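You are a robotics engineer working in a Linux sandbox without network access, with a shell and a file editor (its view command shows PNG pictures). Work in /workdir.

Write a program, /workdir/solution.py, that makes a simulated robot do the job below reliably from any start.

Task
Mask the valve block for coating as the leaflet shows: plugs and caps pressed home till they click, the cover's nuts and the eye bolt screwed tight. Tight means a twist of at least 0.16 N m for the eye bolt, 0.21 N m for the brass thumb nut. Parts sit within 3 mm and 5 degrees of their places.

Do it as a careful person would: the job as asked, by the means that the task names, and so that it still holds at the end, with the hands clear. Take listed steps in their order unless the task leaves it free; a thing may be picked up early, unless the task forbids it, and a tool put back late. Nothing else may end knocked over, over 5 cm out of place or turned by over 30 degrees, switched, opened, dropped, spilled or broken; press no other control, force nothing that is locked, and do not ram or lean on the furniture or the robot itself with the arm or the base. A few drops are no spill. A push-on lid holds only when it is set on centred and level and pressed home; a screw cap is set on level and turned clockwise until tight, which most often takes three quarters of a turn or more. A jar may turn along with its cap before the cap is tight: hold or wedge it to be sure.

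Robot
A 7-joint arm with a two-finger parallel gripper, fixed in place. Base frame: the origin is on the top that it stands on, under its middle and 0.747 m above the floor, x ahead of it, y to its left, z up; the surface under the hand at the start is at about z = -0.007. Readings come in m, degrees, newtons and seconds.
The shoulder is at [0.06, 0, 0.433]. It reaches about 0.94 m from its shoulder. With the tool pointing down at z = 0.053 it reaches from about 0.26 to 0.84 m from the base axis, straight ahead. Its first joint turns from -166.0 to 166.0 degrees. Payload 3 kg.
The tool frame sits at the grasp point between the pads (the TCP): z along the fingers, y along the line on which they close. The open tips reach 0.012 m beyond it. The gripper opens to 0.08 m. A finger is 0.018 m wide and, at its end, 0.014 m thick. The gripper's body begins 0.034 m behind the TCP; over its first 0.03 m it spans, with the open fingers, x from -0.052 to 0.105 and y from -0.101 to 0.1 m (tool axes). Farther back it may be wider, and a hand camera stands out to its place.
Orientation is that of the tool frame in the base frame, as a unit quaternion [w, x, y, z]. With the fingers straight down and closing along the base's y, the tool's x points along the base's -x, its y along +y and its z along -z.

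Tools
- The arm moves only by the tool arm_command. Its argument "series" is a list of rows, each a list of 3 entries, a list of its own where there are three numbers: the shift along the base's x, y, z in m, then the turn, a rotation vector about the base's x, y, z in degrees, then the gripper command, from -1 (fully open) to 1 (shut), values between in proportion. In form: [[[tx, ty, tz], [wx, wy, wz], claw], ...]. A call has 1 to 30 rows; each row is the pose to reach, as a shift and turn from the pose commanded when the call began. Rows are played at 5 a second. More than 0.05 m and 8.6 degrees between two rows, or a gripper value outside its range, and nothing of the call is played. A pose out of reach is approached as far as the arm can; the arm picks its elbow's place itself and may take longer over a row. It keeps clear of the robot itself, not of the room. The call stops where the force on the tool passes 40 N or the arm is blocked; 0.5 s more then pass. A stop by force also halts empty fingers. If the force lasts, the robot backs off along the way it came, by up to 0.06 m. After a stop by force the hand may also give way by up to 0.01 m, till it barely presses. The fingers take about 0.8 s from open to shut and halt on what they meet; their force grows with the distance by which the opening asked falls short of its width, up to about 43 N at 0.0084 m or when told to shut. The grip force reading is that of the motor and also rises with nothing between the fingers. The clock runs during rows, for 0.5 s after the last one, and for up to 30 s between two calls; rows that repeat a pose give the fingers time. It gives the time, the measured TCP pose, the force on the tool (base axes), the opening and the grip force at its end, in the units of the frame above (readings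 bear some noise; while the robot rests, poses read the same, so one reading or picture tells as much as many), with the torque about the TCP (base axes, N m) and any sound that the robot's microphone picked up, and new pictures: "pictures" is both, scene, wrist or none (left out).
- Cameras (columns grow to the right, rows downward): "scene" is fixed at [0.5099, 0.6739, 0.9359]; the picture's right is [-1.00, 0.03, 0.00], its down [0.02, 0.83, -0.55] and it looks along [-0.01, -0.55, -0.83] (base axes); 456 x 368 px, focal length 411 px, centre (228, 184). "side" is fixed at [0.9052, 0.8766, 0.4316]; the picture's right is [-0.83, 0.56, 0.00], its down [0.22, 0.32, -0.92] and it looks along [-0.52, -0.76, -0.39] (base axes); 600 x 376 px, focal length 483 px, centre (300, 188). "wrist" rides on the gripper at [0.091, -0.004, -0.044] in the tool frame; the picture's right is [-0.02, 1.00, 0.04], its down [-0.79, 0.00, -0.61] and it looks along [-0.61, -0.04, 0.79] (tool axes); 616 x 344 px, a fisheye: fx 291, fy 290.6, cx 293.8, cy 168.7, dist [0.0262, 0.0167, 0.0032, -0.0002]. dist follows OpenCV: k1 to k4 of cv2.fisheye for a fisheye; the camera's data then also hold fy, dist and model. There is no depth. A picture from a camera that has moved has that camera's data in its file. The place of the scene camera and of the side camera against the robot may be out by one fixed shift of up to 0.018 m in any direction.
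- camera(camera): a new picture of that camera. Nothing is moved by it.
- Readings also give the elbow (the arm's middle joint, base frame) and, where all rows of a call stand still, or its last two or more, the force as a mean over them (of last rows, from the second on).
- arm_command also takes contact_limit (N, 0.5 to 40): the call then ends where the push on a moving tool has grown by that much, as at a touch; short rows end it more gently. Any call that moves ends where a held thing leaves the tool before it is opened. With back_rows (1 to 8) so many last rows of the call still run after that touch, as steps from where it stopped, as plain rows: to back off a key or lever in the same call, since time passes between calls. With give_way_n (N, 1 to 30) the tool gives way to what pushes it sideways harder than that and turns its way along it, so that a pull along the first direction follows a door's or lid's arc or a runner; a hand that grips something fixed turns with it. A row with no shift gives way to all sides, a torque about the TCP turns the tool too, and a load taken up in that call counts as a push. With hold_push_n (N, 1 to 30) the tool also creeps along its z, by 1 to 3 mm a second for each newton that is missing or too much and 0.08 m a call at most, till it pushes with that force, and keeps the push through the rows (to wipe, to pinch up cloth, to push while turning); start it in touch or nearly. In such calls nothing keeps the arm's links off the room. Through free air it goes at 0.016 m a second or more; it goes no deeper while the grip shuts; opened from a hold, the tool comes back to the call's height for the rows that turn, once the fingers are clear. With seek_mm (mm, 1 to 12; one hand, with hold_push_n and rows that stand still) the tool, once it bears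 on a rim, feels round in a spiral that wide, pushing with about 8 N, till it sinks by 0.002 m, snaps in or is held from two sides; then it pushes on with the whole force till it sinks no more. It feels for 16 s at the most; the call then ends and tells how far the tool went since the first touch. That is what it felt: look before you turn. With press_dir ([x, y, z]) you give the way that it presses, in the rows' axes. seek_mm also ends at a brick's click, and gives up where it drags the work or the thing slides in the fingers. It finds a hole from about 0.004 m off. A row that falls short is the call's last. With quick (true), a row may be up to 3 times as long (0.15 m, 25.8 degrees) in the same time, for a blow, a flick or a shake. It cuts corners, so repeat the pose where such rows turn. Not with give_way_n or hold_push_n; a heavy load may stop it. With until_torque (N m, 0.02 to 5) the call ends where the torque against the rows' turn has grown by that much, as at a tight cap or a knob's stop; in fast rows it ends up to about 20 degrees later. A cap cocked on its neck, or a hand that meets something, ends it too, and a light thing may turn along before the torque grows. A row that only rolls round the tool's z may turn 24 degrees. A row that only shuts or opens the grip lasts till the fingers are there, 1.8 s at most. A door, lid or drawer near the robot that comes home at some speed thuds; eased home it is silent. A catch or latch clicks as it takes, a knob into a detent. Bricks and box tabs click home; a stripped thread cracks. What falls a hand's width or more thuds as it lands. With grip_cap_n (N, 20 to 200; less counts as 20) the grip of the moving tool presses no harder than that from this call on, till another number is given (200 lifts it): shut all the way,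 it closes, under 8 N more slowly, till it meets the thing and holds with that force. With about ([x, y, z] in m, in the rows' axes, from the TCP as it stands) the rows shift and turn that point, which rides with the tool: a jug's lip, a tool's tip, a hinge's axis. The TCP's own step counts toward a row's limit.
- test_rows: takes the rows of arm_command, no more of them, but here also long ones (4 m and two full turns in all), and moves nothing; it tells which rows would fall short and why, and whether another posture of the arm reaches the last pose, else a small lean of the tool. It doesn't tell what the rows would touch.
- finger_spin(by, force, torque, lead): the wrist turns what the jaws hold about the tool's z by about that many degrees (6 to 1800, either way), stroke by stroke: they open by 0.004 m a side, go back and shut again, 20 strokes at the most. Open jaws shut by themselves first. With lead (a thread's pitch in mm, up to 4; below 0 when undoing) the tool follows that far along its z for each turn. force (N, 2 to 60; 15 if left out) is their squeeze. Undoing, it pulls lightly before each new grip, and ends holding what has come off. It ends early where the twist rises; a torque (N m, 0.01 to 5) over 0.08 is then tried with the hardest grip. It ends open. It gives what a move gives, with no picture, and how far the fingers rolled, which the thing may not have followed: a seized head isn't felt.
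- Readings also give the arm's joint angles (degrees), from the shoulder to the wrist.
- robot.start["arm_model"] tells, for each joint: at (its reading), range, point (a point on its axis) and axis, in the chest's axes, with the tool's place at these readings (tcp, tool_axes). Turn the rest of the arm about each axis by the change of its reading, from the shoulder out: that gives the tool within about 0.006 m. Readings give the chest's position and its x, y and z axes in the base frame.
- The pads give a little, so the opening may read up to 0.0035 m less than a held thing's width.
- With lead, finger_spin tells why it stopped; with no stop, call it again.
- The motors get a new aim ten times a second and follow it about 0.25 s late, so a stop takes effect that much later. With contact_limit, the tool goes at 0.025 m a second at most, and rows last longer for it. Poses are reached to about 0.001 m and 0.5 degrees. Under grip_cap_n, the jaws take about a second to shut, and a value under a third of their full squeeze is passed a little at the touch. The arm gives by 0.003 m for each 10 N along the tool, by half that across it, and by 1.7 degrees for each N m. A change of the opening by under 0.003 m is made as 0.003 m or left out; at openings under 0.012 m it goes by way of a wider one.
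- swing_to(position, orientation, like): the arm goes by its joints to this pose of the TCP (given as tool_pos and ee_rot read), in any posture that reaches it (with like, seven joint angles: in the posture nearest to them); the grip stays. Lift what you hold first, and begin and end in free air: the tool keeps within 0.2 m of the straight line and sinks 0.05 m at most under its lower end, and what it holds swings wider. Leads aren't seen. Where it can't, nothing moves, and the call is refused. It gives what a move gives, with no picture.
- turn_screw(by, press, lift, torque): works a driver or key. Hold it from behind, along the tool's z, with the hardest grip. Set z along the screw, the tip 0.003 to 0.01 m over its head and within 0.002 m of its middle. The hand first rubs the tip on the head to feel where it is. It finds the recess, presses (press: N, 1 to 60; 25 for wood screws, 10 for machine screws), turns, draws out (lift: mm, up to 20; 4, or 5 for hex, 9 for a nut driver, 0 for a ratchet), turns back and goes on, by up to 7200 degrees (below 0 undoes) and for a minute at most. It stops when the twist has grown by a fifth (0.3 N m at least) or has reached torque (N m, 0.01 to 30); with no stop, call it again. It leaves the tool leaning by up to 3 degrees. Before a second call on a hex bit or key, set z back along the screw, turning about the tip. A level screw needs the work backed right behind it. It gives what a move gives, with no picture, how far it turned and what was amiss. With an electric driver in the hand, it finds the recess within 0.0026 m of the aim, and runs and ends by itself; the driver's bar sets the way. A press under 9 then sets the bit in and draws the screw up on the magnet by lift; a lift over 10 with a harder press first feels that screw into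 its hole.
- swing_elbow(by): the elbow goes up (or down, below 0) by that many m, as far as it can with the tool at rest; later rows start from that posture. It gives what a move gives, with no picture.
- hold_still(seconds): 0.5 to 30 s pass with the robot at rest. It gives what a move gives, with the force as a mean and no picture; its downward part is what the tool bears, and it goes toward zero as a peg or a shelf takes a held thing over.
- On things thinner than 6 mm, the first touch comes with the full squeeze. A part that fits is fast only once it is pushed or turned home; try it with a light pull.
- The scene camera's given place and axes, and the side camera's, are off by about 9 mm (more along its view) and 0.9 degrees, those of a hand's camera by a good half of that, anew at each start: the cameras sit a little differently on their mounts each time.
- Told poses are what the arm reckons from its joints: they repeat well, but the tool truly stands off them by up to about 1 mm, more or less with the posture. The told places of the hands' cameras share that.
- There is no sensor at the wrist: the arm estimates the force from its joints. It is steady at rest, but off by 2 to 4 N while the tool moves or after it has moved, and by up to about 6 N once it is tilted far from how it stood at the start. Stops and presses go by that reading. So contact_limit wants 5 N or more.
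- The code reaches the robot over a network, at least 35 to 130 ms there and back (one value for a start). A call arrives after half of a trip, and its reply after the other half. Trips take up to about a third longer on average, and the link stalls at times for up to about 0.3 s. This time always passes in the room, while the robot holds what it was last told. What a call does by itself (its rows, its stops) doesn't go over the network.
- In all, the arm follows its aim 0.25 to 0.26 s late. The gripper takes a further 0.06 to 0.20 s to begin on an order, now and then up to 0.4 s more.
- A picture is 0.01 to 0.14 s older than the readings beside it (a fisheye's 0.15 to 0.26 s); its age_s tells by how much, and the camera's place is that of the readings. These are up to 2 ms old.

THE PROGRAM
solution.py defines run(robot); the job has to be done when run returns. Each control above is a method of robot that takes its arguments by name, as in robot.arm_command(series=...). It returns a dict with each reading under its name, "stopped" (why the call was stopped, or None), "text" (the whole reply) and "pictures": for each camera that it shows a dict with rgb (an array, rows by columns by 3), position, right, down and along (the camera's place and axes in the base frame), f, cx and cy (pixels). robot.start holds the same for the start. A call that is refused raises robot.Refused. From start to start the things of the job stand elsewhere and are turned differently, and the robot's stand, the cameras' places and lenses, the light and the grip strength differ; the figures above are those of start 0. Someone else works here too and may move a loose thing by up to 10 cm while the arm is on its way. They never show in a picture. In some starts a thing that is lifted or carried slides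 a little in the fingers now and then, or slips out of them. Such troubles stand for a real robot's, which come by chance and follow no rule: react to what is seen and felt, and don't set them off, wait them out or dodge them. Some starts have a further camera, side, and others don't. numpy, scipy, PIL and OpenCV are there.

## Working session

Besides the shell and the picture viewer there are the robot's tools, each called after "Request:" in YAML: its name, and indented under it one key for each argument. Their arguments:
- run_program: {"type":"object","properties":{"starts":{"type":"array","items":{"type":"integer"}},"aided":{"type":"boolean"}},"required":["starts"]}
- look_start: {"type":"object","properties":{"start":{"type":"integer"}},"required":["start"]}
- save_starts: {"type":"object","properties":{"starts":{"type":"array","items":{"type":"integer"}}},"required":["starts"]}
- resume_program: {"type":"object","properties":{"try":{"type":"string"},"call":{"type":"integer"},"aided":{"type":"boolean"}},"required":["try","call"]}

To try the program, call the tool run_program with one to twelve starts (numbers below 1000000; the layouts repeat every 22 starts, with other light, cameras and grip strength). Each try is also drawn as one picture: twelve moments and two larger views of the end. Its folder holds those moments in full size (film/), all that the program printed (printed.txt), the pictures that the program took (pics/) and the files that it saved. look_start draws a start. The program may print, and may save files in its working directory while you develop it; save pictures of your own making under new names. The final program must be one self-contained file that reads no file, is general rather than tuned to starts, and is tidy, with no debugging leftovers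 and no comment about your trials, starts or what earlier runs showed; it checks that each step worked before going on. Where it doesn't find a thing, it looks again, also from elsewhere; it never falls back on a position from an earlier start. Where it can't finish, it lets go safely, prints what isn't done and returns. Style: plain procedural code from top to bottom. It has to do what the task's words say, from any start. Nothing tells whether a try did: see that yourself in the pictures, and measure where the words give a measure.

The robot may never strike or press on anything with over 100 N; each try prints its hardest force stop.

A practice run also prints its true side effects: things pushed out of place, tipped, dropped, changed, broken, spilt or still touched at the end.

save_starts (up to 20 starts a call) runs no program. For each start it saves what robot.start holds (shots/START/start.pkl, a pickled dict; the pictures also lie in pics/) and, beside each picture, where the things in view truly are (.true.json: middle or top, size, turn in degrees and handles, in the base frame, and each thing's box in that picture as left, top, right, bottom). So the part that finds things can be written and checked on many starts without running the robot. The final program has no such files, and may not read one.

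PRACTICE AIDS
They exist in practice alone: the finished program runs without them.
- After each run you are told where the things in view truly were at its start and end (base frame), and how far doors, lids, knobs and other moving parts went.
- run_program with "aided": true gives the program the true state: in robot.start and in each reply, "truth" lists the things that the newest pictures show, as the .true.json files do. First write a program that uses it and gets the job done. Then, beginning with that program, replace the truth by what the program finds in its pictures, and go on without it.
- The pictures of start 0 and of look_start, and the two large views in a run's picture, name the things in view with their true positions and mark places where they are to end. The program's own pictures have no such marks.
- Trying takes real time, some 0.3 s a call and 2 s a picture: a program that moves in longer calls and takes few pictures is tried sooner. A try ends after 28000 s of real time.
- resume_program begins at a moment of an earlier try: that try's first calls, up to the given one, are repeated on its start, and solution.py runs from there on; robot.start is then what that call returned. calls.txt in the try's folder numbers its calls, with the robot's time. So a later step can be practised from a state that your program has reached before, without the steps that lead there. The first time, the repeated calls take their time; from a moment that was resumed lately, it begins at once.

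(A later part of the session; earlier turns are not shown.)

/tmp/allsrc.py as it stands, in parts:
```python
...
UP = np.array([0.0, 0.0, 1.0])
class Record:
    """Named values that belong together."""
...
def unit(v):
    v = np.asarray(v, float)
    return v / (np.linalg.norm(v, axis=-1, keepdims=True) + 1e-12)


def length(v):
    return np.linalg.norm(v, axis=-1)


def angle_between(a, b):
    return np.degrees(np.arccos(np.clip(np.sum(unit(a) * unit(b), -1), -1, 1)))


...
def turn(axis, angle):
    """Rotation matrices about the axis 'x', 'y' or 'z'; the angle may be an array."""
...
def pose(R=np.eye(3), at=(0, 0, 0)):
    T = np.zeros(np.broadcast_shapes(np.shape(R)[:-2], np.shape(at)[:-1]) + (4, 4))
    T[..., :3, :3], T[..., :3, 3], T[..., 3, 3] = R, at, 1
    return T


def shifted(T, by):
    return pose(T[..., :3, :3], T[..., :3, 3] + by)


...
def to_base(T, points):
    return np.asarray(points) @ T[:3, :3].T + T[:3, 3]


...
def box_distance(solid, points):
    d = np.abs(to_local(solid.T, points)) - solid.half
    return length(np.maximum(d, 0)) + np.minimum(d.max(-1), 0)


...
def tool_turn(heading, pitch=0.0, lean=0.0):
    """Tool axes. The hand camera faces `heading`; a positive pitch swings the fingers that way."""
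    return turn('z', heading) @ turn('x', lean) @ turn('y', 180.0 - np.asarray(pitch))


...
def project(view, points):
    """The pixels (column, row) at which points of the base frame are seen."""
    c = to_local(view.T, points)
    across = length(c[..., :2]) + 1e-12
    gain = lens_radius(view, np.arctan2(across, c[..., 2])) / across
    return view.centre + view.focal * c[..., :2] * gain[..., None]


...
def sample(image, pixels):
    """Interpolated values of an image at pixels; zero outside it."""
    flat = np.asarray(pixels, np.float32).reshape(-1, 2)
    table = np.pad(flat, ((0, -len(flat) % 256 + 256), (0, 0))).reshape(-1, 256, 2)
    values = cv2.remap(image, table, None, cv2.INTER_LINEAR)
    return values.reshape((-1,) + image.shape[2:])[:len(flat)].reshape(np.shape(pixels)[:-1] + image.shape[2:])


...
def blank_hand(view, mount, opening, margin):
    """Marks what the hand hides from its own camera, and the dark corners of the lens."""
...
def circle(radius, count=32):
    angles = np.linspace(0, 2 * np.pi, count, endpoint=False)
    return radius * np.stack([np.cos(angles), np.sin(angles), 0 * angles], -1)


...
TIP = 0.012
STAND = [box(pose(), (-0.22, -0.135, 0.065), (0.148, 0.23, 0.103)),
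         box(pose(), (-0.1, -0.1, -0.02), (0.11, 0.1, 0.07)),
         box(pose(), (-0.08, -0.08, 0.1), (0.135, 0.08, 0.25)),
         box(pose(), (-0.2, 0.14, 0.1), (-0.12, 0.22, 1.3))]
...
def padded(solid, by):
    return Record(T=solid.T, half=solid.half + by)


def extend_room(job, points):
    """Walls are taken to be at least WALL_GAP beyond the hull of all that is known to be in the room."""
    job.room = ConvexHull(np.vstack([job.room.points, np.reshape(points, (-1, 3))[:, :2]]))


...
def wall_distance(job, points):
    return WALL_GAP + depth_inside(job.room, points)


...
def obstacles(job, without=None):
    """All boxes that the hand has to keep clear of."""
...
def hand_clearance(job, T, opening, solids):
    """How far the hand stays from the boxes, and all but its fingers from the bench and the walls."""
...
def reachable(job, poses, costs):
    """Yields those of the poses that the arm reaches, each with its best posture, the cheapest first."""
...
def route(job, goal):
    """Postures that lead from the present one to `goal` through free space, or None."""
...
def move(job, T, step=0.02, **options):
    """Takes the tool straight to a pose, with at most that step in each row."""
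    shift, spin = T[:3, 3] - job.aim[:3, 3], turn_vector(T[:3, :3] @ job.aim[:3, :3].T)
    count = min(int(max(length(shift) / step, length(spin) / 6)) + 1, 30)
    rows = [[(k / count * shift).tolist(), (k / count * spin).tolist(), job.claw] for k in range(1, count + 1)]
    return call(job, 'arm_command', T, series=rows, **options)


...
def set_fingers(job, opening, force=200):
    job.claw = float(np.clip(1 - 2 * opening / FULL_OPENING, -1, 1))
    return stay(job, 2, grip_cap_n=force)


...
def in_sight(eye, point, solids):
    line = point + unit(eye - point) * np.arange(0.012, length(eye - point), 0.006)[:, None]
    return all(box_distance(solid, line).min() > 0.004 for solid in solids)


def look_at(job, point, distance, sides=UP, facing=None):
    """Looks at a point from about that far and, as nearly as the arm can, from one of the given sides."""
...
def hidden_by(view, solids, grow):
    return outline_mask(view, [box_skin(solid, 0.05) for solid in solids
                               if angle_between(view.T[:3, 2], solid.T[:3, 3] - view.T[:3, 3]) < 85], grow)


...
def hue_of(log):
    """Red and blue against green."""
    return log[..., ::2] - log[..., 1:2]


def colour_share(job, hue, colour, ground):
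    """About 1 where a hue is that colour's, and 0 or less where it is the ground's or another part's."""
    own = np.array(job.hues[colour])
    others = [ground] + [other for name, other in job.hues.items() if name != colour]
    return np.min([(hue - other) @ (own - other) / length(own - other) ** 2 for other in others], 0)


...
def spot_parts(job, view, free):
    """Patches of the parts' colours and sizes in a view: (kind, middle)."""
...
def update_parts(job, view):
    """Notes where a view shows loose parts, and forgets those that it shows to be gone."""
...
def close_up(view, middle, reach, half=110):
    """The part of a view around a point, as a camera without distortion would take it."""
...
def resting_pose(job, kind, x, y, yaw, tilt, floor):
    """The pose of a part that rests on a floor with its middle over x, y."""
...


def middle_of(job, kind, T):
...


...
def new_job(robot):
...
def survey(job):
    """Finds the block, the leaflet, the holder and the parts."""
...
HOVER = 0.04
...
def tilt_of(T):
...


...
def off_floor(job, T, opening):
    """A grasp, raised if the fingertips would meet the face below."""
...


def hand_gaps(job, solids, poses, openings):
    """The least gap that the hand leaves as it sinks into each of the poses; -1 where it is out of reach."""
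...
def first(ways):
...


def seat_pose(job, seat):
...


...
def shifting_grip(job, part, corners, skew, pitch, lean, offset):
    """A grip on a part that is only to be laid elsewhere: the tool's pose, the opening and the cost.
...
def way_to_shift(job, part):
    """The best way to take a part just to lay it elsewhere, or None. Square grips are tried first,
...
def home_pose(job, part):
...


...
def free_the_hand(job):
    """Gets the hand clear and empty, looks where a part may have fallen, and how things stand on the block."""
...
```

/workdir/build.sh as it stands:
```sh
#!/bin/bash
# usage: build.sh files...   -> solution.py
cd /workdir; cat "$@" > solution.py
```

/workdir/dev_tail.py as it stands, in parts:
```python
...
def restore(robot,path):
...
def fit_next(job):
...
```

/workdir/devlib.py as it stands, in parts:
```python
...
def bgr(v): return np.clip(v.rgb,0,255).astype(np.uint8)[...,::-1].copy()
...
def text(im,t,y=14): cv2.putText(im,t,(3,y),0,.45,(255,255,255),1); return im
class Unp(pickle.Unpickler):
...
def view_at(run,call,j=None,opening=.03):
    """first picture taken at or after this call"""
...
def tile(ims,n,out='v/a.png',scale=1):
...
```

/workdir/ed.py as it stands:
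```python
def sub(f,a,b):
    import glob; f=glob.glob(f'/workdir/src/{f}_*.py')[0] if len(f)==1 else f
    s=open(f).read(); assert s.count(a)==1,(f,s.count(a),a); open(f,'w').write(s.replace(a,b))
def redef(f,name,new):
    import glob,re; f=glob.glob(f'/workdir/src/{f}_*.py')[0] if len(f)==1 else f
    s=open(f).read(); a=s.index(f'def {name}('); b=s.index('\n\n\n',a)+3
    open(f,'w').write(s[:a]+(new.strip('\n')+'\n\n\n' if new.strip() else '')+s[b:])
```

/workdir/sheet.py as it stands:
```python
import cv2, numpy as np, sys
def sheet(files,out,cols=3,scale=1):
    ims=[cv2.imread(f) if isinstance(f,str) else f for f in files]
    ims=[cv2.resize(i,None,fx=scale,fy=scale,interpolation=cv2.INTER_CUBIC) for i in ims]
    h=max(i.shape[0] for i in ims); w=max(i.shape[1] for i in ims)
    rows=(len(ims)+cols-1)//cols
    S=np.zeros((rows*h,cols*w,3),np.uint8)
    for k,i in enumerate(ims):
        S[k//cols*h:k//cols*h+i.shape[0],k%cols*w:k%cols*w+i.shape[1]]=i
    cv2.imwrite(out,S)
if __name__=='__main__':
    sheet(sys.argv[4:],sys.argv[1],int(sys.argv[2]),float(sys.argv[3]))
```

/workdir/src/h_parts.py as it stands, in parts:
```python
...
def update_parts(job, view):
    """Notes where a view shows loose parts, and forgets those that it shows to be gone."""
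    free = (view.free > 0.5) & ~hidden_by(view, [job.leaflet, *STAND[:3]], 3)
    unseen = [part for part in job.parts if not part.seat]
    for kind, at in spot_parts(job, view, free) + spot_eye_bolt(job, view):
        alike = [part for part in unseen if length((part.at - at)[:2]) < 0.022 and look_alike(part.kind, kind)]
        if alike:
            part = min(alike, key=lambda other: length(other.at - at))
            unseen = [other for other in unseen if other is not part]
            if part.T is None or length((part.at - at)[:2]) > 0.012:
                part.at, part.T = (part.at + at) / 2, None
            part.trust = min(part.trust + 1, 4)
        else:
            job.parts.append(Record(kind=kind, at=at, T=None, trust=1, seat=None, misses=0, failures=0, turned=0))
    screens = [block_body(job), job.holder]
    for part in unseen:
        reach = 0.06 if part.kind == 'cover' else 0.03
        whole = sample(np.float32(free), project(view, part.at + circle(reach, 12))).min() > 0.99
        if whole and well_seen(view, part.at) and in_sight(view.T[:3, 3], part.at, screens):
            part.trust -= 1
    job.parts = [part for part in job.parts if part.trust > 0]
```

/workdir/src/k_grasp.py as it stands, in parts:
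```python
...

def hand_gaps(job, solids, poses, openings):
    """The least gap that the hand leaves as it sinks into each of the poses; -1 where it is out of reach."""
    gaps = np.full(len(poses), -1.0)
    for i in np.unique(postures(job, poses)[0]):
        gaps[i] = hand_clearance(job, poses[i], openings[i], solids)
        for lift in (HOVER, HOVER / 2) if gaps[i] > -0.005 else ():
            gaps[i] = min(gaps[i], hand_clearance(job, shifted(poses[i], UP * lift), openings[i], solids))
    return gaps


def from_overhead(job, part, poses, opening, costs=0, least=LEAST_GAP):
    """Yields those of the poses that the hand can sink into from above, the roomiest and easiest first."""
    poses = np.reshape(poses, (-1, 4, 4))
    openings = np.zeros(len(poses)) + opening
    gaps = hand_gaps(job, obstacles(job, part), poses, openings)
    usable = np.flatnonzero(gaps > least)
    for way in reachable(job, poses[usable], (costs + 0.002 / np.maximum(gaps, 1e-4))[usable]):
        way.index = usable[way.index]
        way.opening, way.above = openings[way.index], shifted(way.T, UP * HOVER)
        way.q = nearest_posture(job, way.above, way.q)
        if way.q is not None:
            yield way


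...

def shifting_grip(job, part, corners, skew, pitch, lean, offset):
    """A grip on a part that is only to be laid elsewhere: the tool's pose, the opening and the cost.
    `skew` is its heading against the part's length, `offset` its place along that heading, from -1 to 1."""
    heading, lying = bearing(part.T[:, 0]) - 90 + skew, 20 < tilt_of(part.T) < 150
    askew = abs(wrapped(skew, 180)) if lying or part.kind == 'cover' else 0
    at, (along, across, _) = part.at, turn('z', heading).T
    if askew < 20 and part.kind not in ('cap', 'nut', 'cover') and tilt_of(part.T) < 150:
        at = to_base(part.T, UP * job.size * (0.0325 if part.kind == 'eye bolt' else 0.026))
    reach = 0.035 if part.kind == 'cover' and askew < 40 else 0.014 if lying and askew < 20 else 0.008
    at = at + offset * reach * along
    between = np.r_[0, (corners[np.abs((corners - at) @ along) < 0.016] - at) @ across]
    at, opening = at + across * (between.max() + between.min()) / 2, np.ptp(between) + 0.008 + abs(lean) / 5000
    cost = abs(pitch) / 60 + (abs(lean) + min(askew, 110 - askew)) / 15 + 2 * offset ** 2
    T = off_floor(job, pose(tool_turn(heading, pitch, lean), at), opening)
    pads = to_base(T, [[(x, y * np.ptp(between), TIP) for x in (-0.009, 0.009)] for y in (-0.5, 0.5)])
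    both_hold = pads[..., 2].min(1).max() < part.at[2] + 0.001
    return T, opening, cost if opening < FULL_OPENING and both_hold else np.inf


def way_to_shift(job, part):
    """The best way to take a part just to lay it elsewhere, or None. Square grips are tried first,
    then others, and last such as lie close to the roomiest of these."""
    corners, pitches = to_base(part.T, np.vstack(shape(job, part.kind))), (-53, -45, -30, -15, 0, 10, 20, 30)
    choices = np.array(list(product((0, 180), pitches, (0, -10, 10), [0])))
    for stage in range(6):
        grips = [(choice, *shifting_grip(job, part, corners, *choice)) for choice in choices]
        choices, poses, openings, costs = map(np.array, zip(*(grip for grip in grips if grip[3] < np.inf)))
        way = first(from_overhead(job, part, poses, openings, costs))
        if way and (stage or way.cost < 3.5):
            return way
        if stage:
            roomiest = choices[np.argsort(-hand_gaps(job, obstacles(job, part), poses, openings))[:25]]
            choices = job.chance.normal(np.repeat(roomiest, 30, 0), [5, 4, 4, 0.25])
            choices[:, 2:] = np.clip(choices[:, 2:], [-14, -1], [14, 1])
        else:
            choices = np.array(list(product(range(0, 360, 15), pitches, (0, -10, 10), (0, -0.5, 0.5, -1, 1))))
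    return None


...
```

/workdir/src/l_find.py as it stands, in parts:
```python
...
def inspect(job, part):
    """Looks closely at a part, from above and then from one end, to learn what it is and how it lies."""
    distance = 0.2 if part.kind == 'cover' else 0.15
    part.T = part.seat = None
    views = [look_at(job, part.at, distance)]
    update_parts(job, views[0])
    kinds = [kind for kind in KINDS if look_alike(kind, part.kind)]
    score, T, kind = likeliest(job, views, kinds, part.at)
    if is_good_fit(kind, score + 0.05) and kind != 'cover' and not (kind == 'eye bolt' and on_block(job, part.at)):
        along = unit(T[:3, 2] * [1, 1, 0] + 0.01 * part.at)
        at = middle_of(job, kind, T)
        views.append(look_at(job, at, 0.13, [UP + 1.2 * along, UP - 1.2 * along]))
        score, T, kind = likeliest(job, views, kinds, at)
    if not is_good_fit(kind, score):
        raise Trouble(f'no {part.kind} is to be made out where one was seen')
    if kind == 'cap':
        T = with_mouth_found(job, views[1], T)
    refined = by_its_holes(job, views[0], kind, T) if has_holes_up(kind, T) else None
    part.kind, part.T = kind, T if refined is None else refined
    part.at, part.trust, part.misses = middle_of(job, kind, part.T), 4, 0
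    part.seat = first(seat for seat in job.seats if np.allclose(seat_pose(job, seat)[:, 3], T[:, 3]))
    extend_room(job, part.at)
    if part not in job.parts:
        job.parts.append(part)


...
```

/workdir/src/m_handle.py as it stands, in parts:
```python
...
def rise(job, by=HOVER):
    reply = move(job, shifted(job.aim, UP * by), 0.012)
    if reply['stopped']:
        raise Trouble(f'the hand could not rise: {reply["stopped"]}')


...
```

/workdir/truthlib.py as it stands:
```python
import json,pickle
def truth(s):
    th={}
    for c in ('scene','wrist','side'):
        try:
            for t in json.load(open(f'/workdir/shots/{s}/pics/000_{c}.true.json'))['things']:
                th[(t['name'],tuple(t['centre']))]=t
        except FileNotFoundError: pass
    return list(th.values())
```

```bash
cd /workdir && cat > replay.py <<'EOF'
import devlib
from devlib import *
def resurvey(run):
    s=int(run.split('start')[1]); f=f'/workdir/v/sv_{run}.pkl'
    if os.path.exists(f): return Unp(open(f,'rb')).load()
    st=pickle.load(open(f'/workdir/shots/{s}/start.pkl','rb'))
    job=new_job(Record(start=st)); last=[0]
    def fake(job,*a,**k):
        v=view_at(run,last[0]+1); last[0]=v.call; v.T=v.told@job.camera_fix
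        blank_hand(v,job.mount@job.camera_fix,.08,5 if job.calibrated else 25); return v
    old=devlib.look_at; devlib.look_at=fake
    survey(job); devlib.look_at=old; job.robot=None
    pickle.dump(job,open(f,'wb')); return job
EOF
cat > t42.py <<'EOF'
from replay import *
run='053_start197'; j=resurvey(run); at=np.array([.069,.454,.005])
print(j.hues,j.size); print([(p.kind,p.at[:2].round(2).tolist(),p.trust) for p in j.parts])
ims=[]
for c in (6,773,846,849):
    v=view_at(run,c,j,0 if c>100 else .08); hue=hue_of(v.log); p=project(v,at)
    print(c,'cover hue',np.median(sample(hue,project(v,at+circle(.012))),0),'bench',np.median(sample(hue,project(v,at+circle(.07))),0))
    sh=colour_share(j,hue,'grey',j.hues['bench'])
    free=(v.free>.5)&~hidden_by(v,[j.leaflet,*STAND[:3]],3)
    print(spot_parts(j,v,free)[-3:])
    im=bgr(v); im[sh>.5]=(255,0,255); im[(length(hue-j.hues['bench'])<.17),1]=160; im[~free]//=3; ims.append(im)
tile(ims,2)
EOF
python3 t42.py
```

```text
{'red': (1.0, -0.2), 'blue': (-0.42, 0.47), 'green': (-0.54, -0.47), 'yellow': (0.28, -1.08), 'grey': array([0.0231, 0.0711], dtype=float32), 'bench': array([ 0.2427, -0.2218], dtype=float32)} 0.9678352882211931
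[('cap', [0.27, 0.13], 4), ('cap', [0.25, 0.28], 4), ('cap', [0.37, 0.08], 4), ('cap', [0.48, -0.02], 4), ('cover', [0.07, 0.45], 1), ('red', [0.85, 0.16], 4), ('red', [0.78, 0.28], 4), ('blue', [0.56, 0.07], 4), ('green', [0.58, 0.02], 4), ('green', [0.69, 0.08], 4), ('cap', [0.45, 0.03], 4), ('cap', [0.85, 0.24], 4), ('blue', [0.73, -0.03], 3), ('blue', [0.82, 0.01], 3), ('eye bolt', [0.89, 0.07], 4)]
6 cover hue [0.0988 0.0509] bench [ 0.2629 -0.2445]
[('cap', array([0.4466, 0.0259, 0.0038])), ('cap', array([ 0.4742, -0.0218,  0.0038])), ('cover', array([0.0672, 0.4539, 0.0038]))]
773 cover hue [0.0758 0.0439] bench [ 0.2636 -0.2549]
[('cover', array([0.0664, 0.4535, 0.0038]))]
846 cover hue [0.105  0.0442] bench [ 0.2712 -0.2595]
[('cap', array([0.3664, 0.0852, 0.0038])), ('cover', array([0.0682, 0.4539, 0.0038]))]
849 cover hue [0.0853 0.0509] bench [ 0.2635 -0.2525]
[('cap', array([0.3662, 0.0851, 0.0038])), ('cover', array([0.067 , 0.4536, 0.0038]))]
```

View /workdir/v/a.png

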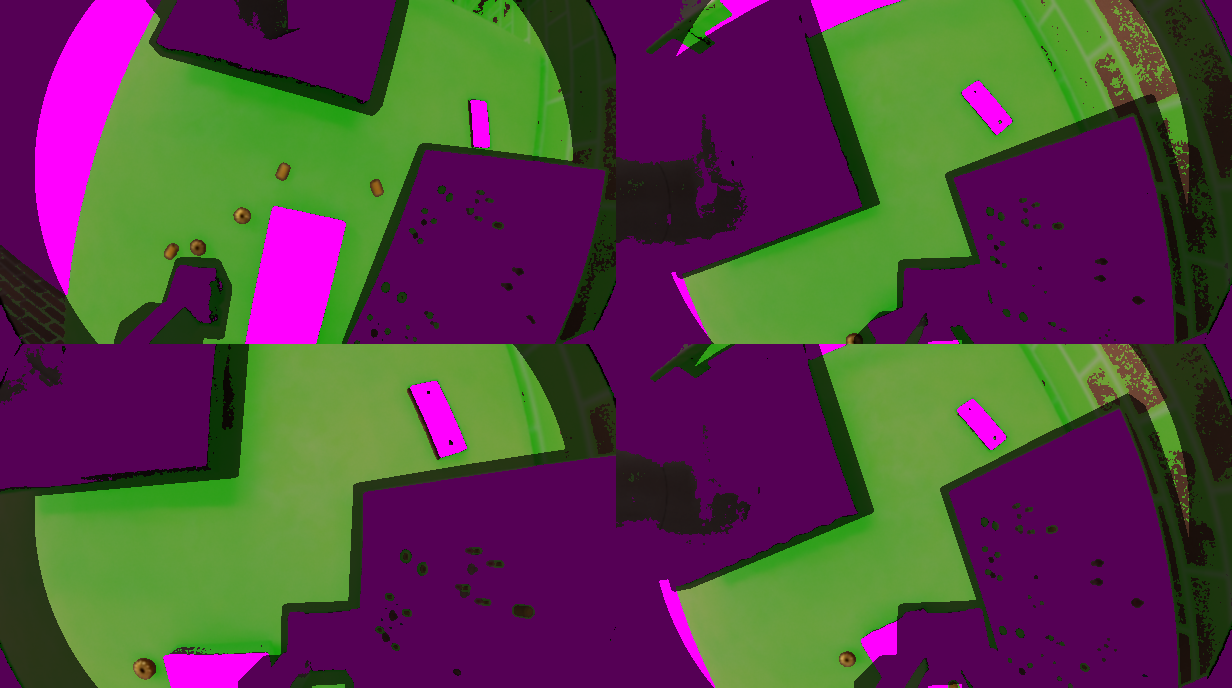

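```bash
cd /workdir; cat > t43.py <<'EOF'
from replay import *
run='053_start197'; j=resurvey(run); at=np.array([.069,.454,.005])
print('wall distance',wall_distance(j,at))
j.opening=0
devlib.travel=lambda job,T,q: print('would go',T[:3,3],route(job,q) is not None)
devlib.look=lambda job: None
for k in range(2):
    try: look_at(j,at,.2)
    except Trouble as e: print(e)
    extend_room(j,at)
EOF
python3 t43.py
```

```text
wall distance -0.09831723009184967
there is no place to look from
would go [0.0477 0.4049 0.1325] True
```

View /workdir/runs/053_start201/film.png

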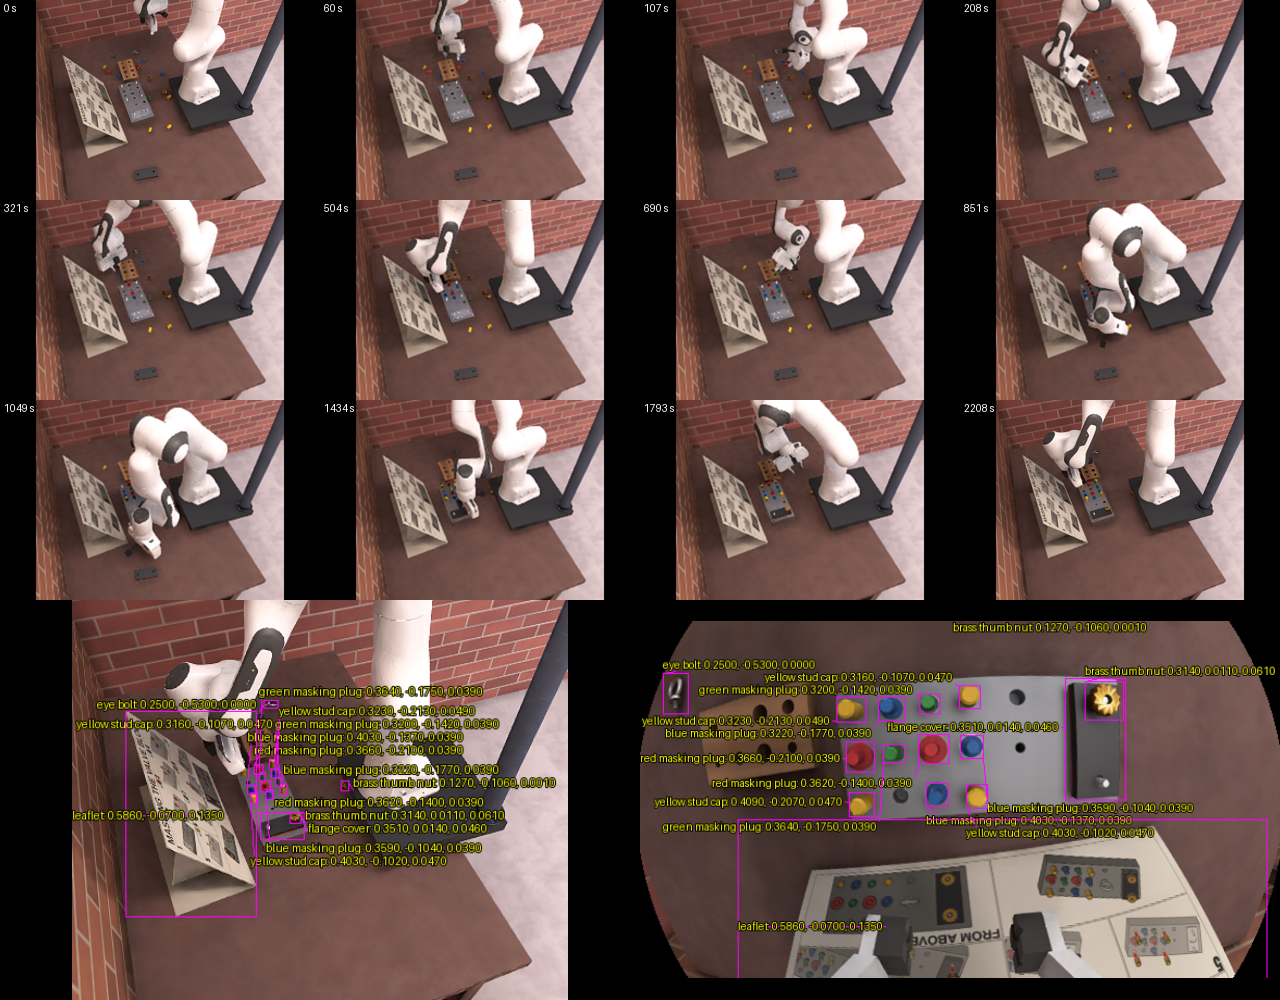

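```bash
cd /workdir && cat > t41.py <<'EOF'
from devlib import *
run='053_start201'; a=np.array([.174,-.119,.003]); b=np.array([.127,-.106,.003]); at=(a+b)/2
calls=[int(l.split()[0]) for l in open(f'runs/{run}/calls.txt') if 'camera' in l]
ims=[]
for c in calls:
    v=view_at(run,c); p=project(v,a)
    if 30<p[0]<590 and 5<p[1]<300 and angle_between(v.T[:3,2],a-v.T[:3,3])<60 and in_sight(v.T[:3,3],a,STAND):
        k=close_up(v,at,.1,80); im=np.uint8(np.clip(bgr(k)*1.7,0,255))
        for q,col in((a,(0,255,0)),(b,(0,0,255))): cv2.circle(im,tuple(project(k,q).astype(int).tolist()),16,col,1)
        ims.append(text(im,str(c)))
print(len(ims)); tile(ims[:48],8)
EOF
python3 t41.py; grep -v "camera\|hold_still" runs/053_start201/calls.txt | awk 'NF>4' | head -20
```

```text
121
```

View /workdir/v/a.png

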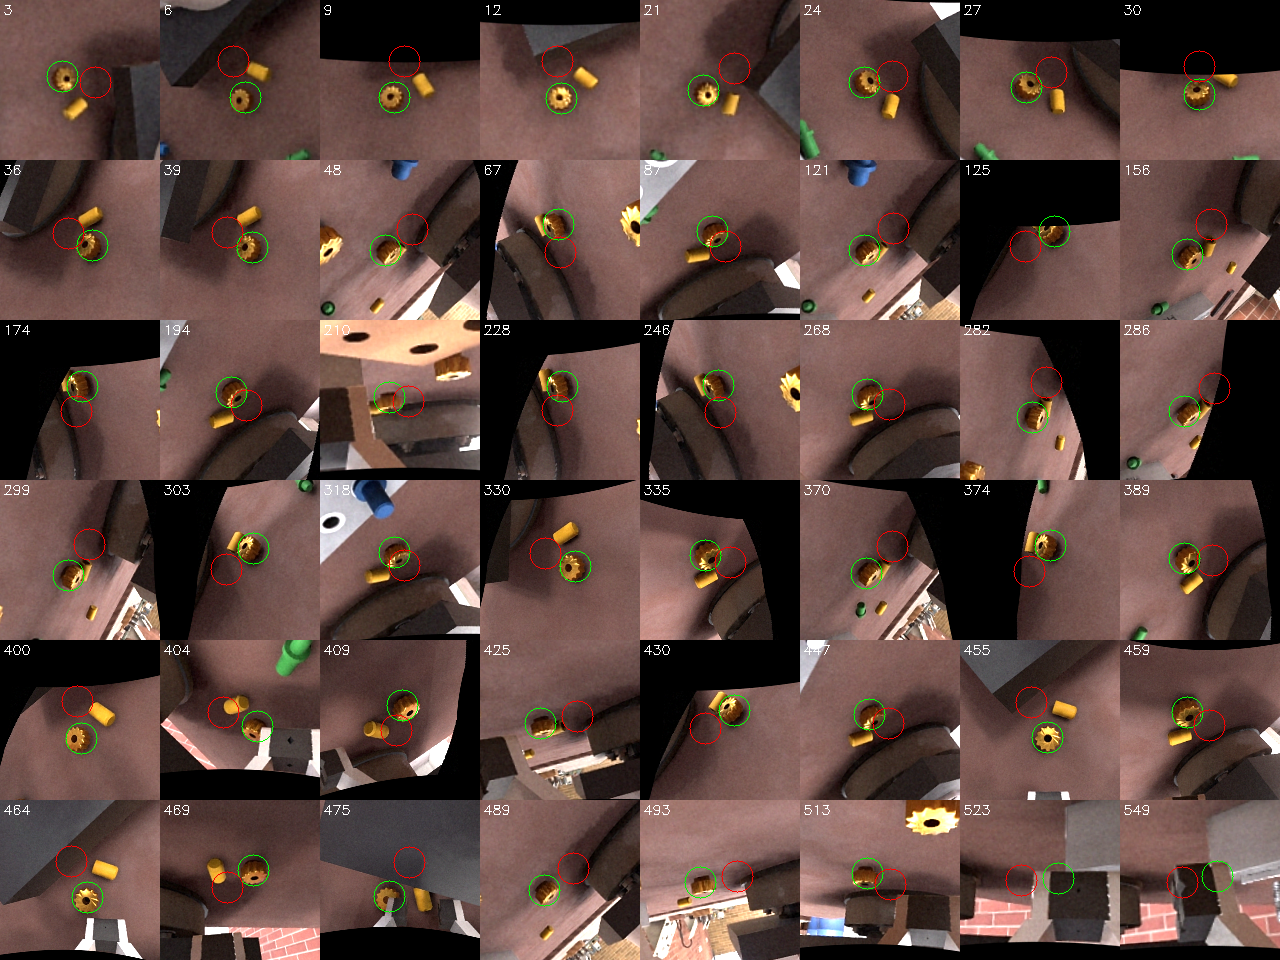

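```bash
cd /workdir && sed -i 's/tile(ims\[:48\],8)/tile(ims[48:88],8)/' t41.py && python3 t41.py
```

```text
121
```

View /workdir/v/a.png

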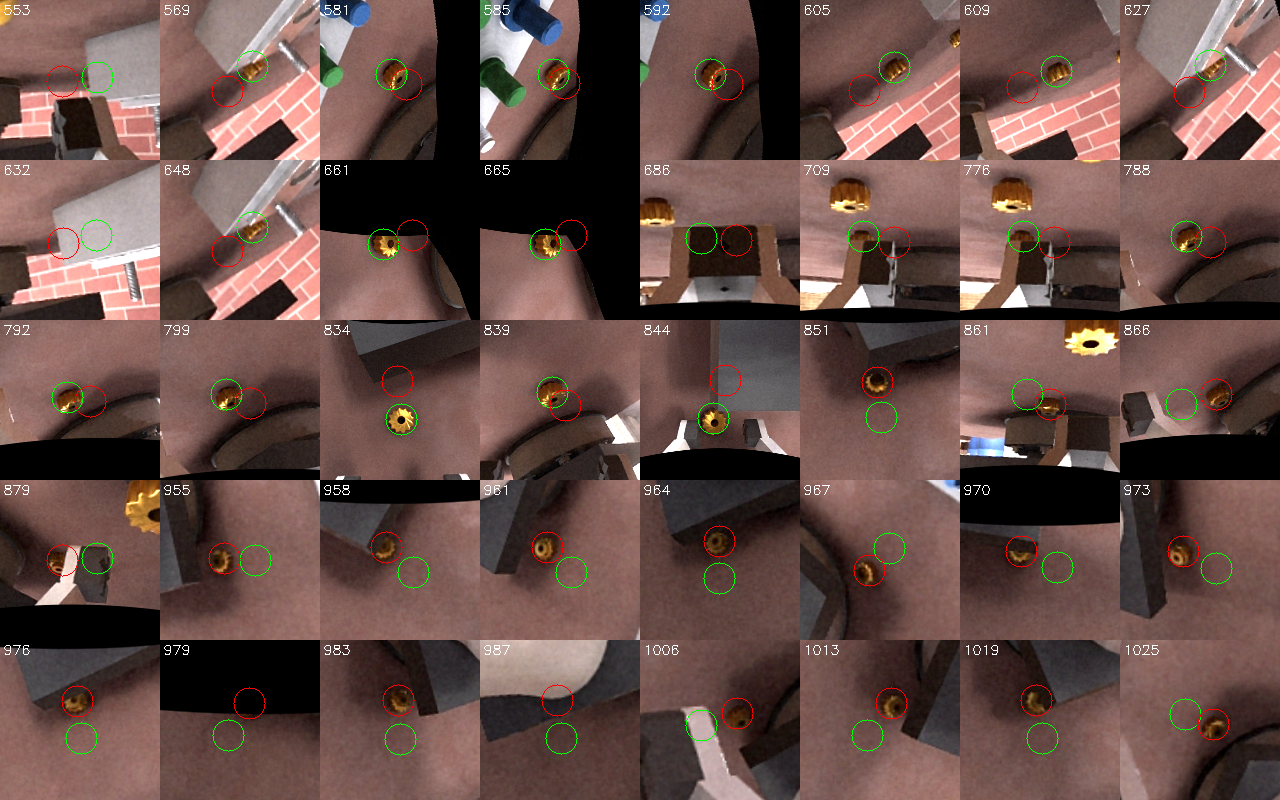

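```bash
cd /workdir && cat > e_.py <<'EOF'
from ed import *
sub('h','''    """Notes where a view shows loose parts, and forgets those that it shows to be gone."""
    free = (view.free > 0.5) & ~hidden_by(view, [job.leaflet, *STAND[:3]], 3)
    unseen = [part for part in job.parts if not part.seat]
''','''    """Notes where a view shows loose parts, and forgets those that it shows to be gone.
    A part's `spread` is the widest angle between the sights that put it at the same place."""
    free = (view.free > 0.5) & ~hidden_by(view, [job.leaflet, *STAND[:3]], 3)
    unseen, eye = [part for part in job.parts if not part.seat], view.T[:3, 3]
''')
sub('h','''            part.trust = min(part.trust + 1, 4)
        else:
            job.parts.append(Record(kind=kind, at=at, T=None, trust=1, seat=None, misses=0, failures=0, turned=0))
''','''            part.trust = min(part.trust + 1, 4)
            part.spread = max(part.spread, angle_between(eye - at, part.first_sight))
        else:
            job.parts.append(Record(kind=kind, at=at, T=None, seat=None, trust=1, first_sight=eye - at, spread=0,
                                    misses=0, failures=0, turned=0))
''')
sub('h',"in_sight(view.T[:3, 3], part.at, screens)","in_sight(eye, part.at, screens)")
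sub('l','''    part.T = part.seat = None
''','''    part.T = part.seat = None
    if part.spread > 10:
        extend_room(job, part.at)
''')
EOF
python3 e_.py; rm v/sv_*.pkl; cat > t43.py <<'EOF'
from replay import *
run='053_start197'; j=resurvey(run)
for c in (773,843,846,849):
    update_parts(j,view_at(run,c,j,0)); print(c,[(p.trust,round(p.spread)) for p in j.parts if p.kind=='cover'])
EOF
python3 t43.py & cat > t44.py <<'EOF'
from replay import *
from scipy.optimize import differential_evolution
j=resurvey('053_start201'); j.parts=[]
sol=obstacles(j)
def best(at,r,side_max,top):
    def f(p):
        h,pitch,lean,off,side,z=p
        al,ac,_=turn('z',h).T
        op=2*r+.008+2*abs(side)
        T=off_floor(j,pose(tool_turn(h,pitch,lean),np.r_[at,j.bench+z]+al*off+ac*side),op)
        pads=to_base(T,[[(x,y*2*r,TIP) for x in(-.009,.009)] for y in(-.5,.5)])
        return -hand_clearance(j,T,op,sol)+5*max(pads[...,2].min(1).max()-j.bench-top,0)
    o=differential_evolution(f,[(-180,180),(-65,38),(-14,14),(-.012,.012),(-side_max,side_max),(.005,.03)],maxiter=40,popsize=15,seed=0,polish=False)
    return round(-o.fun*1000,1),(o.x*[1,1,1,1000,1000,1000]).round().tolist()
for at in((.127,-.106),(.14,-.1),(.14,0),(.13,0),(.05,-.125),(.05,-.115)):
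    print(at,best(at,.0135,1e-4,.012),best(at,.0135,.022,.012))
EOF
python3 t44.py; wait
```

```text
773 [(2, 17)]
843 [(3, 17)]
846 [(4, 17)]
849 [(4, 17)]
(0.127, -0.106) (np.float64(6.0), [-0.0, -47.0, 1.0, 12.0, -0.0, 26.0]) (np.float64(6.9), [-1.0, -48.0, -0.0, 12.0, -20.0, 27.0])
(0.14, -0.1) (np.float64(7.3), [6.0, -54.0, 5.0, 12.0, 0.0, 25.0]) (np.float64(10.1), [1.0, -54.0, 0.0, 12.0, -17.0, 26.0])
(0.14, 0) (np.float64(4.1), [-0.0, -59.0, 1.0, 11.0, -0.0, 26.0]) (np.float64(4.0), [12.0, -59.0, 0.0, 11.0, -19.0, 26.0])
(0.13, 0) (np.float64(-1.4), [4.0, -62.0, 2.0, 11.0, 0.0, 25.0]) (np.float64(0.0), [-3.0, -62.0, -0.0, 12.0, 8.0, 25.0])
(0.05, -0.125) (np.float64(9.5), [-90.0, -55.0, 0.0, 12.0, 0.0, 26.0]) (np.float64(9.5), [-92.0, -55.0, 0.0, 12.0, 22.0, 26.0])
(0.05, -0.115) (np.float64(7.0), [-90.0, -46.0, 0.0, 12.0, -0.0, 27.0]) (np.float64(7.0), [-91.0, -47.0, -0.0, 12.0, 12.0, 27.0])
```

```bash
cd /workdir && cat > t44.py <<'EOF'
from replay import *
j=resurvey('053_start201'); j.parts=[]; print(j.bench,j.size)
sol=obstacles(j)
def best(at,r,top):
    res=[]
    for h in range(-90,1,15):
      for pitch in range(-62,-29,4):
        for side in (0,-.02,.02):
          for px in (-.008,-.004,0):
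            R=tool_turn(h,pitch); op=2*r+.008+2*abs(side)
            T=pose(R,np.r_[at,j.bench+top]-R@[px,side,TIP-.001])
            if (off_floor(j,T,op)-T)[2,3]>0: continue
            res.append((round(1000*hand_clearance(j,T,op,sol),1),h,pitch,side,px))
    return max(r for r in res if r[3]==0),max(res)
for at in((.127,-.106),(.14,-.1),(.14,0),(.05,-.125),(.05,-.115)):
    for top in (.007,.011,.015): print(at,top,*best(at,.0135,top))
EOF
python3 t44.py | sed 's/np.float64//g'
```

```text
-0.007694611460683419 1.0653340866529541
(0.127, -0.106) 0.007 ((0.5), 0, -50, 0, -0.008) ((0.5), 0, -50, 0.02, -0.008)
(0.127, -0.106) 0.011 ((3.8), 0, -54, 0, -0.008) ((3.8), 0, -54, 0.02, -0.008)
(0.127, -0.106) 0.015 ((4.0), 0, -54, 0, -0.004) ((6.1), 0, -58, 0.02, -0.008)
(0.14, -0.1) 0.007 ((-0.2), -30, -54, 0, -0.008) ((2.2), 0, -54, 0.02, -0.008)
(0.14, -0.1) 0.011 ((2.6), -30, -58, 0, -0.008) ((5.6), 0, -54, 0.02, -0.008)
(0.14, -0.1) 0.015 ((5.7), -30, -58, 0, -0.008) ((8.9), 0, -54, 0.02, -0.008)
(0.14, 0) 0.007 ((-3.7), 0, -58, 0, -0.008) ((-3.5), -15, -58, -0.02, -0.008)
(0.14, 0) 0.011 ((-1.6), 0, -58, 0, -0.004) ((-1.4), -15, -58, -0.02, -0.004)
(0.14, 0) 0.015 ((2.4), 0, -62, 0, -0.008) ((2.4), 0, -62, 0.02, -0.008)
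(0.05, -0.125) 0.007 ((1.7), -90, -54, 0, -0.008) ((1.7), -90, -54, 0.02, -0.008)
(0.05, -0.125) 0.011 ((4.6), -90, -46, 0, -0.008) ((4.6), -90, -46, 0.02, -0.008)
(0.05, -0.125) 0.015 ((8.5), -90, -50, 0, -0.008) ((8.5), -90, -50, 0.02, -0.008)
(0.05, -0.115) 0.007 ((0.5), -90, -50, 0, -0.008) ((0.5), -90, -50, 0.02, -0.008)
(0.05, -0.115) 0.011 ((3.2), -90, -54, 0, -0.008) ((3.2), -90, -54, 0.02, -0.008)
(0.05, -0.115) 0.015 ((4.5), -90, -54, 0, -0.004) ((4.5), -90, -54, 0.02, -0.004)
```

```bash
cd /workdir && cat > e_.py <<'EOF'
from ed import *
sub('k','''def shifting_grip(job, part, corners, skew, pitch, lean, offset):
    """A grip on a part that is only to be laid elsewhere: the tool's pose, the opening and the cost.
    `skew` is its heading against the part's length, `offset` its place along that heading, from -1 to 1."""
''','''def shifting_grip(job, part, corners, skew, pitch, lean, offset, lift):
    """A grip on a part that is only to be laid elsewhere: the tool's pose, the opening and the cost.
    `skew` is its heading against the part's length, `offset` its place along that heading, from -1 to 1,
    and `lift` how far up it takes the part, from 0 to 1."""
''')
sub('k','''/ 15 + 2 * offset ** 2
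    T = off_floor(job, pose(tool_turn(heading, pitch, lean), at), opening)
''','''/ 15 + 2 * offset ** 2 + 4 * lift
    T = shifted(off_floor(job, pose(tool_turn(heading, pitch, lean), at), opening), UP * lift * 0.008)
''')
sub('k',"(0, -10, 10), [0])))","(0, -10, 10), [0], [0])))")
sub('k','''[5, 4, 4, 0.25])
            choices[:, 2:] = np.clip(choices[:, 2:], [-14, -1], [14, 1])
''','''[5, 4, 4, 0.25, 0.3 * (stage > 2)])
            choices[:, 2:] = np.clip(choices[:, 2:], [-14, -1, 0], [14, 1, 1])
''')
sub('k',"(0, -0.5, 0.5, -1, 1))))","(0, -0.5, 0.5, -1, 1), [0])))")
sub('k',"for stage in range(6):","for stage in range(8):")
EOF
cp -r src good/src053b; python3 e_.py; cat > t45.py <<'EOF'
from replay import *
j=resurvey('053_start201')
for at in((.127,-.106),(.135,-.1),(.14,-.1),(.145,0),(.05,-.125),(.05,-.115)):
    T=resting_pose(j,'nut',*at,0,180,j.bench); p=Record(kind='nut',T=T,at=middle_of(j,'nut',T),seat=None); j.parts=[p]
    t=time.time(); w=way_to_shift(j,p)
    print(at,w and (round(w.cost,1),(w.T[:3,3]-p.at).round(4),w.T[:3,2].round(2),hand_gaps(j,obstacles(j,p),w.T[None],[w.opening])),round(time.time()-t))
EOF
python3 t45.py | sed 's/np.float64//g'
```

```text
(0.127, -0.106) None 20
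(0.135, -0.1) None 22
(0.14, -0.1) None 24
(0.145, 0) ((8.1), array([ 0.0077, -0.0005,  0.0131]), array([-0.84,  0.09, -0.54]), array([0.0009])) 15
(0.05, -0.125) None 21
(0.05, -0.115) None 18
```

```bash
cd /workdir && cat > t44.py <<'EOF'
from replay import *
j=resurvey('053_start201'); j.parts=[]
sol=obstacles(j)
for at,h in(((.127,-.106),0),((.14,-.1),-30),((.14,0),0),((.05,-.125),-90),((.05,-.115),-90),((.05,-.105),-90),((.1,-.115),-90),((.12,.21),0),((.05,.21),90)):
  for pitch in (-54,):
    R=tool_turn(h,pitch); op=.036
    T=pose(R,np.r_[at,j.bench+.01]-R@[-.008,0,TIP-.001])
    out=turn('z',h)[:,0]
    g=lambda by:round(1000*float(hand_clearance(j,shifted(T,by),op,sol)),1)
    w=first(reachable(j,T[None],[0]))
    print(at,pitch,'reach',w is not None,'gap',g(0*UP),'up',g(.01*UP),g(.02*UP),g(.03*UP),g(.04*UP),'slant',g(.02*(UP+out)),g(.04*(UP+out)))
EOF
python3 t44.py
```

```text
(0.127, -0.106) -54 reach True gap 2.8 up 3.2 -1.9 -3.7 -9.1 slant 4.0 11.2
(0.14, -0.1) -54 reach True gap 0.2 up 0.2 -2.7 -2.7 -7.2 slant 12.3 9.2
(0.14, 0) -54 reach True gap -11.8 up -11.8 -11.8 -11.8 -11.8 slant 8.2 21.9
(0.05, -0.125) -54 reach True gap 3.6 up 10.0 9.0 0.9 -3.6 slant 21.6 20.1
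(0.05, -0.115) -54 reach True gap 2.8 up 3.2 -0.9 -2.7 -9.1 slant 14.7 11.8
(0.05, -0.105) -54 reach True gap -6.8 up -6.8 -6.8 -10.9 -12.7 slant 9.0 6.0
(0.1, -0.115) -54 reach True gap 2.8 up 3.2 -0.9 -2.7 -9.1 slant 14.7 11.8
(0.12, 0.21) -54 reach True gap 1.7 up -2.3 -6.8 -8.9 -11.8 slant 9.9 7.0
(0.05, 0.21) -54 reach False gap -75.9 up -75.9 -75.9 -75.9 -75.9 slant -93.9 -111.8
```

```bash
cd /workdir && cat > e_.py <<'EOF'
from ed import *
sub('k','''def hand_gaps(''','''def backed_off(T, by):
    """The tool's pose higher up; from under the plate of the stand, it is also drawn back as far."""
    under = box_distance(padded(STAND[0], UP), T[:3, 3]) < 0.008
    return shifted(T, by * (UP - under * unit(T[:3, 2] * [1, 1, 0]) * (T[2, 2] > -0.9)))


def hand_gaps(''')
sub('k',"shifted(poses[i], UP * lift), openings[i]","backed_off(poses[i], lift), openings[i]")
sub('k',"shifted(way.T, UP * HOVER)","backed_off(way.T, HOVER)")
sub('m',"move(job, shifted(job.aim, UP * by), 0.012)","move(job, backed_off(job.aim, by), 0.012)")
redef('k','backed_off','''def backed_off(T, by):
    """The tool's pose higher up. Where it slants in under the plate of the stand, it is also drawn back as far."""
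    under = tilt_of(T) < 150 and box_distance(padded(STAND[0], UP), T[:3, 3]) < 0.008
    return shifted(T, by * (UP - under * unit(T[:3, 2] * [1, 1, 0])))
''')
EOF
python3 e_.py; python3 t45.py | sed 's/np.float64//g'; sed -n 70,120p dev_tail.py
```

```text
(0.127, -0.106) ((6.3), array([ 0.0056, -0.0057,  0.0121]), array([-0.65,  0.52, -0.55]), array([0.0009])) 7
(0.135, -0.1) ((5.6), array([ 0.0046, -0.0065,  0.0119]), array([-0.55,  0.59, -0.6 ]), array([0.0011])) 5
(0.14, -0.1) ((4.9), array([ 0.0057, -0.0057,  0.0118]), array([-0.64,  0.49, -0.59]), array([0.002])) 2
(0.145, 0) ((8.3), array([ 0.0078, -0.0019,  0.013 ]), array([-0.83,  0.16, -0.53]), array([0.0009])) 8
(0.05, -0.125) ((5.3), array([ 0.0013, -0.0069,  0.0102]), array([-0.08,  0.81, -0.57]), array([0.001])) 10
(0.05, -0.115) ((6.1), array([-0.0003, -0.0046,  0.0132]), array([ 0.08,  0.77, -0.64]), array([0.0014])) 11
    checkpoint(job); say(job,'=====',job.seats[0].kind,job.robot.n,job.robot.t,time.strftime('%H:%M'))
    _fn(job)
_nj=new_job
def new_job(robot): return _nj(Logged(robot))
def blk_d(j,r):
    if r is None: return (None,)
    D=inverse(j.block)@r; return ((D[:2,3]*1000).round(2),round(bearing(D[:,0]),2))

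spy('block_by_holes',lambda j,r,v,g,s:(len(sight_holes(j,v,s,g)[0]),*blk_d(j,r)))
for n in ('inspect','pick','lay_down'): spy(n,lambda j,r,*a:None)
spy('stroke',lambda j,r,p,w,a:(round(p.turned),'sweep',round(w.sweep),'stop',r[1:]) if r[0] else None)
spy('make_room',lambda j,r,*a:())
spy('draw_block',lambda j,r,*a:(R3(j.block[:3,3]),round(bearing(j.block[:,0]),1),round(displacement(j,j.block),2)))
spy('bears_twist',lambda j,r,p,w:(round(p.turned),r))
spy('way_to_shift',lambda j,r,*a:())
spy('righted',lambda j,r:(round(angle_between(r@j.in_hand[:3,2],UP)),round(np.degrees(np.arcsin(-r[2,0])))))
spy('nudge_holder',lambda j,r,*a:(r,))
```

```bash
cd /workdir && sed -n 945,958p runs/053_start201/calls.txt; cat > t46.py <<'EOF'
from replay import *
j=resurvey('053_start201'); j.parts=[p for p in j.parts if p.kind=='eye bolt']
for s in list(j.seats):
    T=seat_pose(j,s)
    if s.kind=='eye bolt' or (s.kind=='nut' and T[0,3]>.35): continue
    p=Record(kind=s.kind,T=T,seat=s,trust=4,first_sight=UP,spread=0,misses=0,failures=0,turned=0); p.T=home_pose(j,p); p.at=middle_of(j,s.kind,p.T)
    j.parts.append(p); j.filled.add(s.hole); j.seats.remove(s)
import types
Record.__reduce__=lambda s:(types.SimpleNamespace,(),vars(s))
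pickle.dump((j,{}),open('runs/053_start201/ck_955.pkl','wb')); print([s.kind for s in j.seats])
EOF
python3 t46.py; cat > m11.py <<'EOF'

def run(robot):
    job,_=restore(robot,'053_start201/ck_955.pkl'); job.aim=job.tool; set_fingers(job,.03)
    try:
        free_the_hand(job); fit_next(job)
    except (Trouble,TimeUp) as e: print('END',e)
EOF
./build.sh src/*.py dev_tail.py m11.py
```

```text
945 1506.3 s hold_still
946 1506.3 s camera
947 1507.6 s swing_to
948 1508.7 s hold_still
949 1508.7 s camera
950 1510.2 s swing_to
951 1511.2 s hold_still
952 1511.3 s camera
953 1513.5 s swing_to
954 1514.5 s hold_still
955 1514.6 s camera
956 1516.4 s swing_to
957 1517.5 s hold_still
958 1517.5 s camera
['nut', 'eye bolt']
```

Request:
resume_program:
  try: "053_start201"
  call: 954

```text
start 201: the program ran to its end; ended at 1739 s after 189 calls; force stops 3, the hardest at 61 N; side effects: mk nut2 on the floor; picture: runs/055_start201/film.png
truly, at the start (base frame, m): flange cover middle [0.413, 0.329, -0.001], turned 84.0 degrees; red masking plug middle [0.46, -0.387, 0.006], turned 141.0 degrees; red masking plug middle [0.271, -0.367, 0.006], turned -123.0 degrees; blue masking plug middle [0.139, -0.274, 0.002], turned 171.0 degrees; blue masking plug middle [0.221, -0.43, 0.002], turned -111.0 degrees; blue masking plug middle [0.407, -0.335, 0.002], turned -15.0 degrees; green masking plug middle [0.408, -0.536, 0.0], turned 161.0 degrees; green masking plug middle [0.27, -0.105, 0.0], turned 143.0 degrees; yellow stud cap middle [0.329, 0.104, 0.0], turned -122.0 degrees; yellow stud cap middle [0.224, 0.115, 0.0], turned -152.0 degrees; yellow stud cap middle [0.478, -0.44, 0.0], turned -135.0 degrees; yellow stud cap middle [0.161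, -0.08, 0.0], turned 29.0 degrees; brass thumb nut middle [0.226, -0.254, 0.001], turned -119.0 degrees; brass thumb nut middle [0.174, -0.119, 0.001], turned -131.0 degrees; eye bolt middle [0.25, -0.53, 0.0], turned -72.0 degrees; plug holder middle [0.339, -0.364, 0.004], turned -88.0 degrees
truly, at the end (base frame, m): flange cover middle [0.368, 0.197, -0.001], turned 37.0 degrees; red masking plug middle [0.366, -0.21, 0.039], turned -43.0 degrees; red masking plug middle [0.361, -0.14, 0.039], turned -38.0 degrees; blue masking plug middle [0.359, -0.104, 0.039], turned -142.0 degrees; blue masking plug middle [0.403, -0.137, 0.039], turned -90.0 degrees; blue masking plug middle [0.322, -0.177, 0.039], turned -178.0 degrees; green masking plug middle [0.32, -0.142, 0.039], turned -173.0 degrees; green masking plug middle [0.364, -0.175, 0.039], turned -5.0 degrees; yellow stud cap middle [0.403, -0.102, 0.049], turned 177.0 degrees; yellow stud cap middle [0.316, -0.107, 0.049], turned 32.0 degrees; yellow stud cap middle [0.322, -0.213, 0.049], turned -167.0 degrees; yellow stud cap middle [0.17, -0.421, 0.0], turned -86.0 degrees; brass thumb nut middle [0.315, 0.011, 0.062], turned -111.0 degrees; brass thumb nut middle [0.674, 2.411, -0.739], turned -44.0 degrees; eye bolt middle [0.25, -0.53, 0.0], turned -72.0 degrees; plug holder middle [0.334, -0.363, 0.004], turned -86.0 degrees
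END no nut is to be found that can be fitted
```

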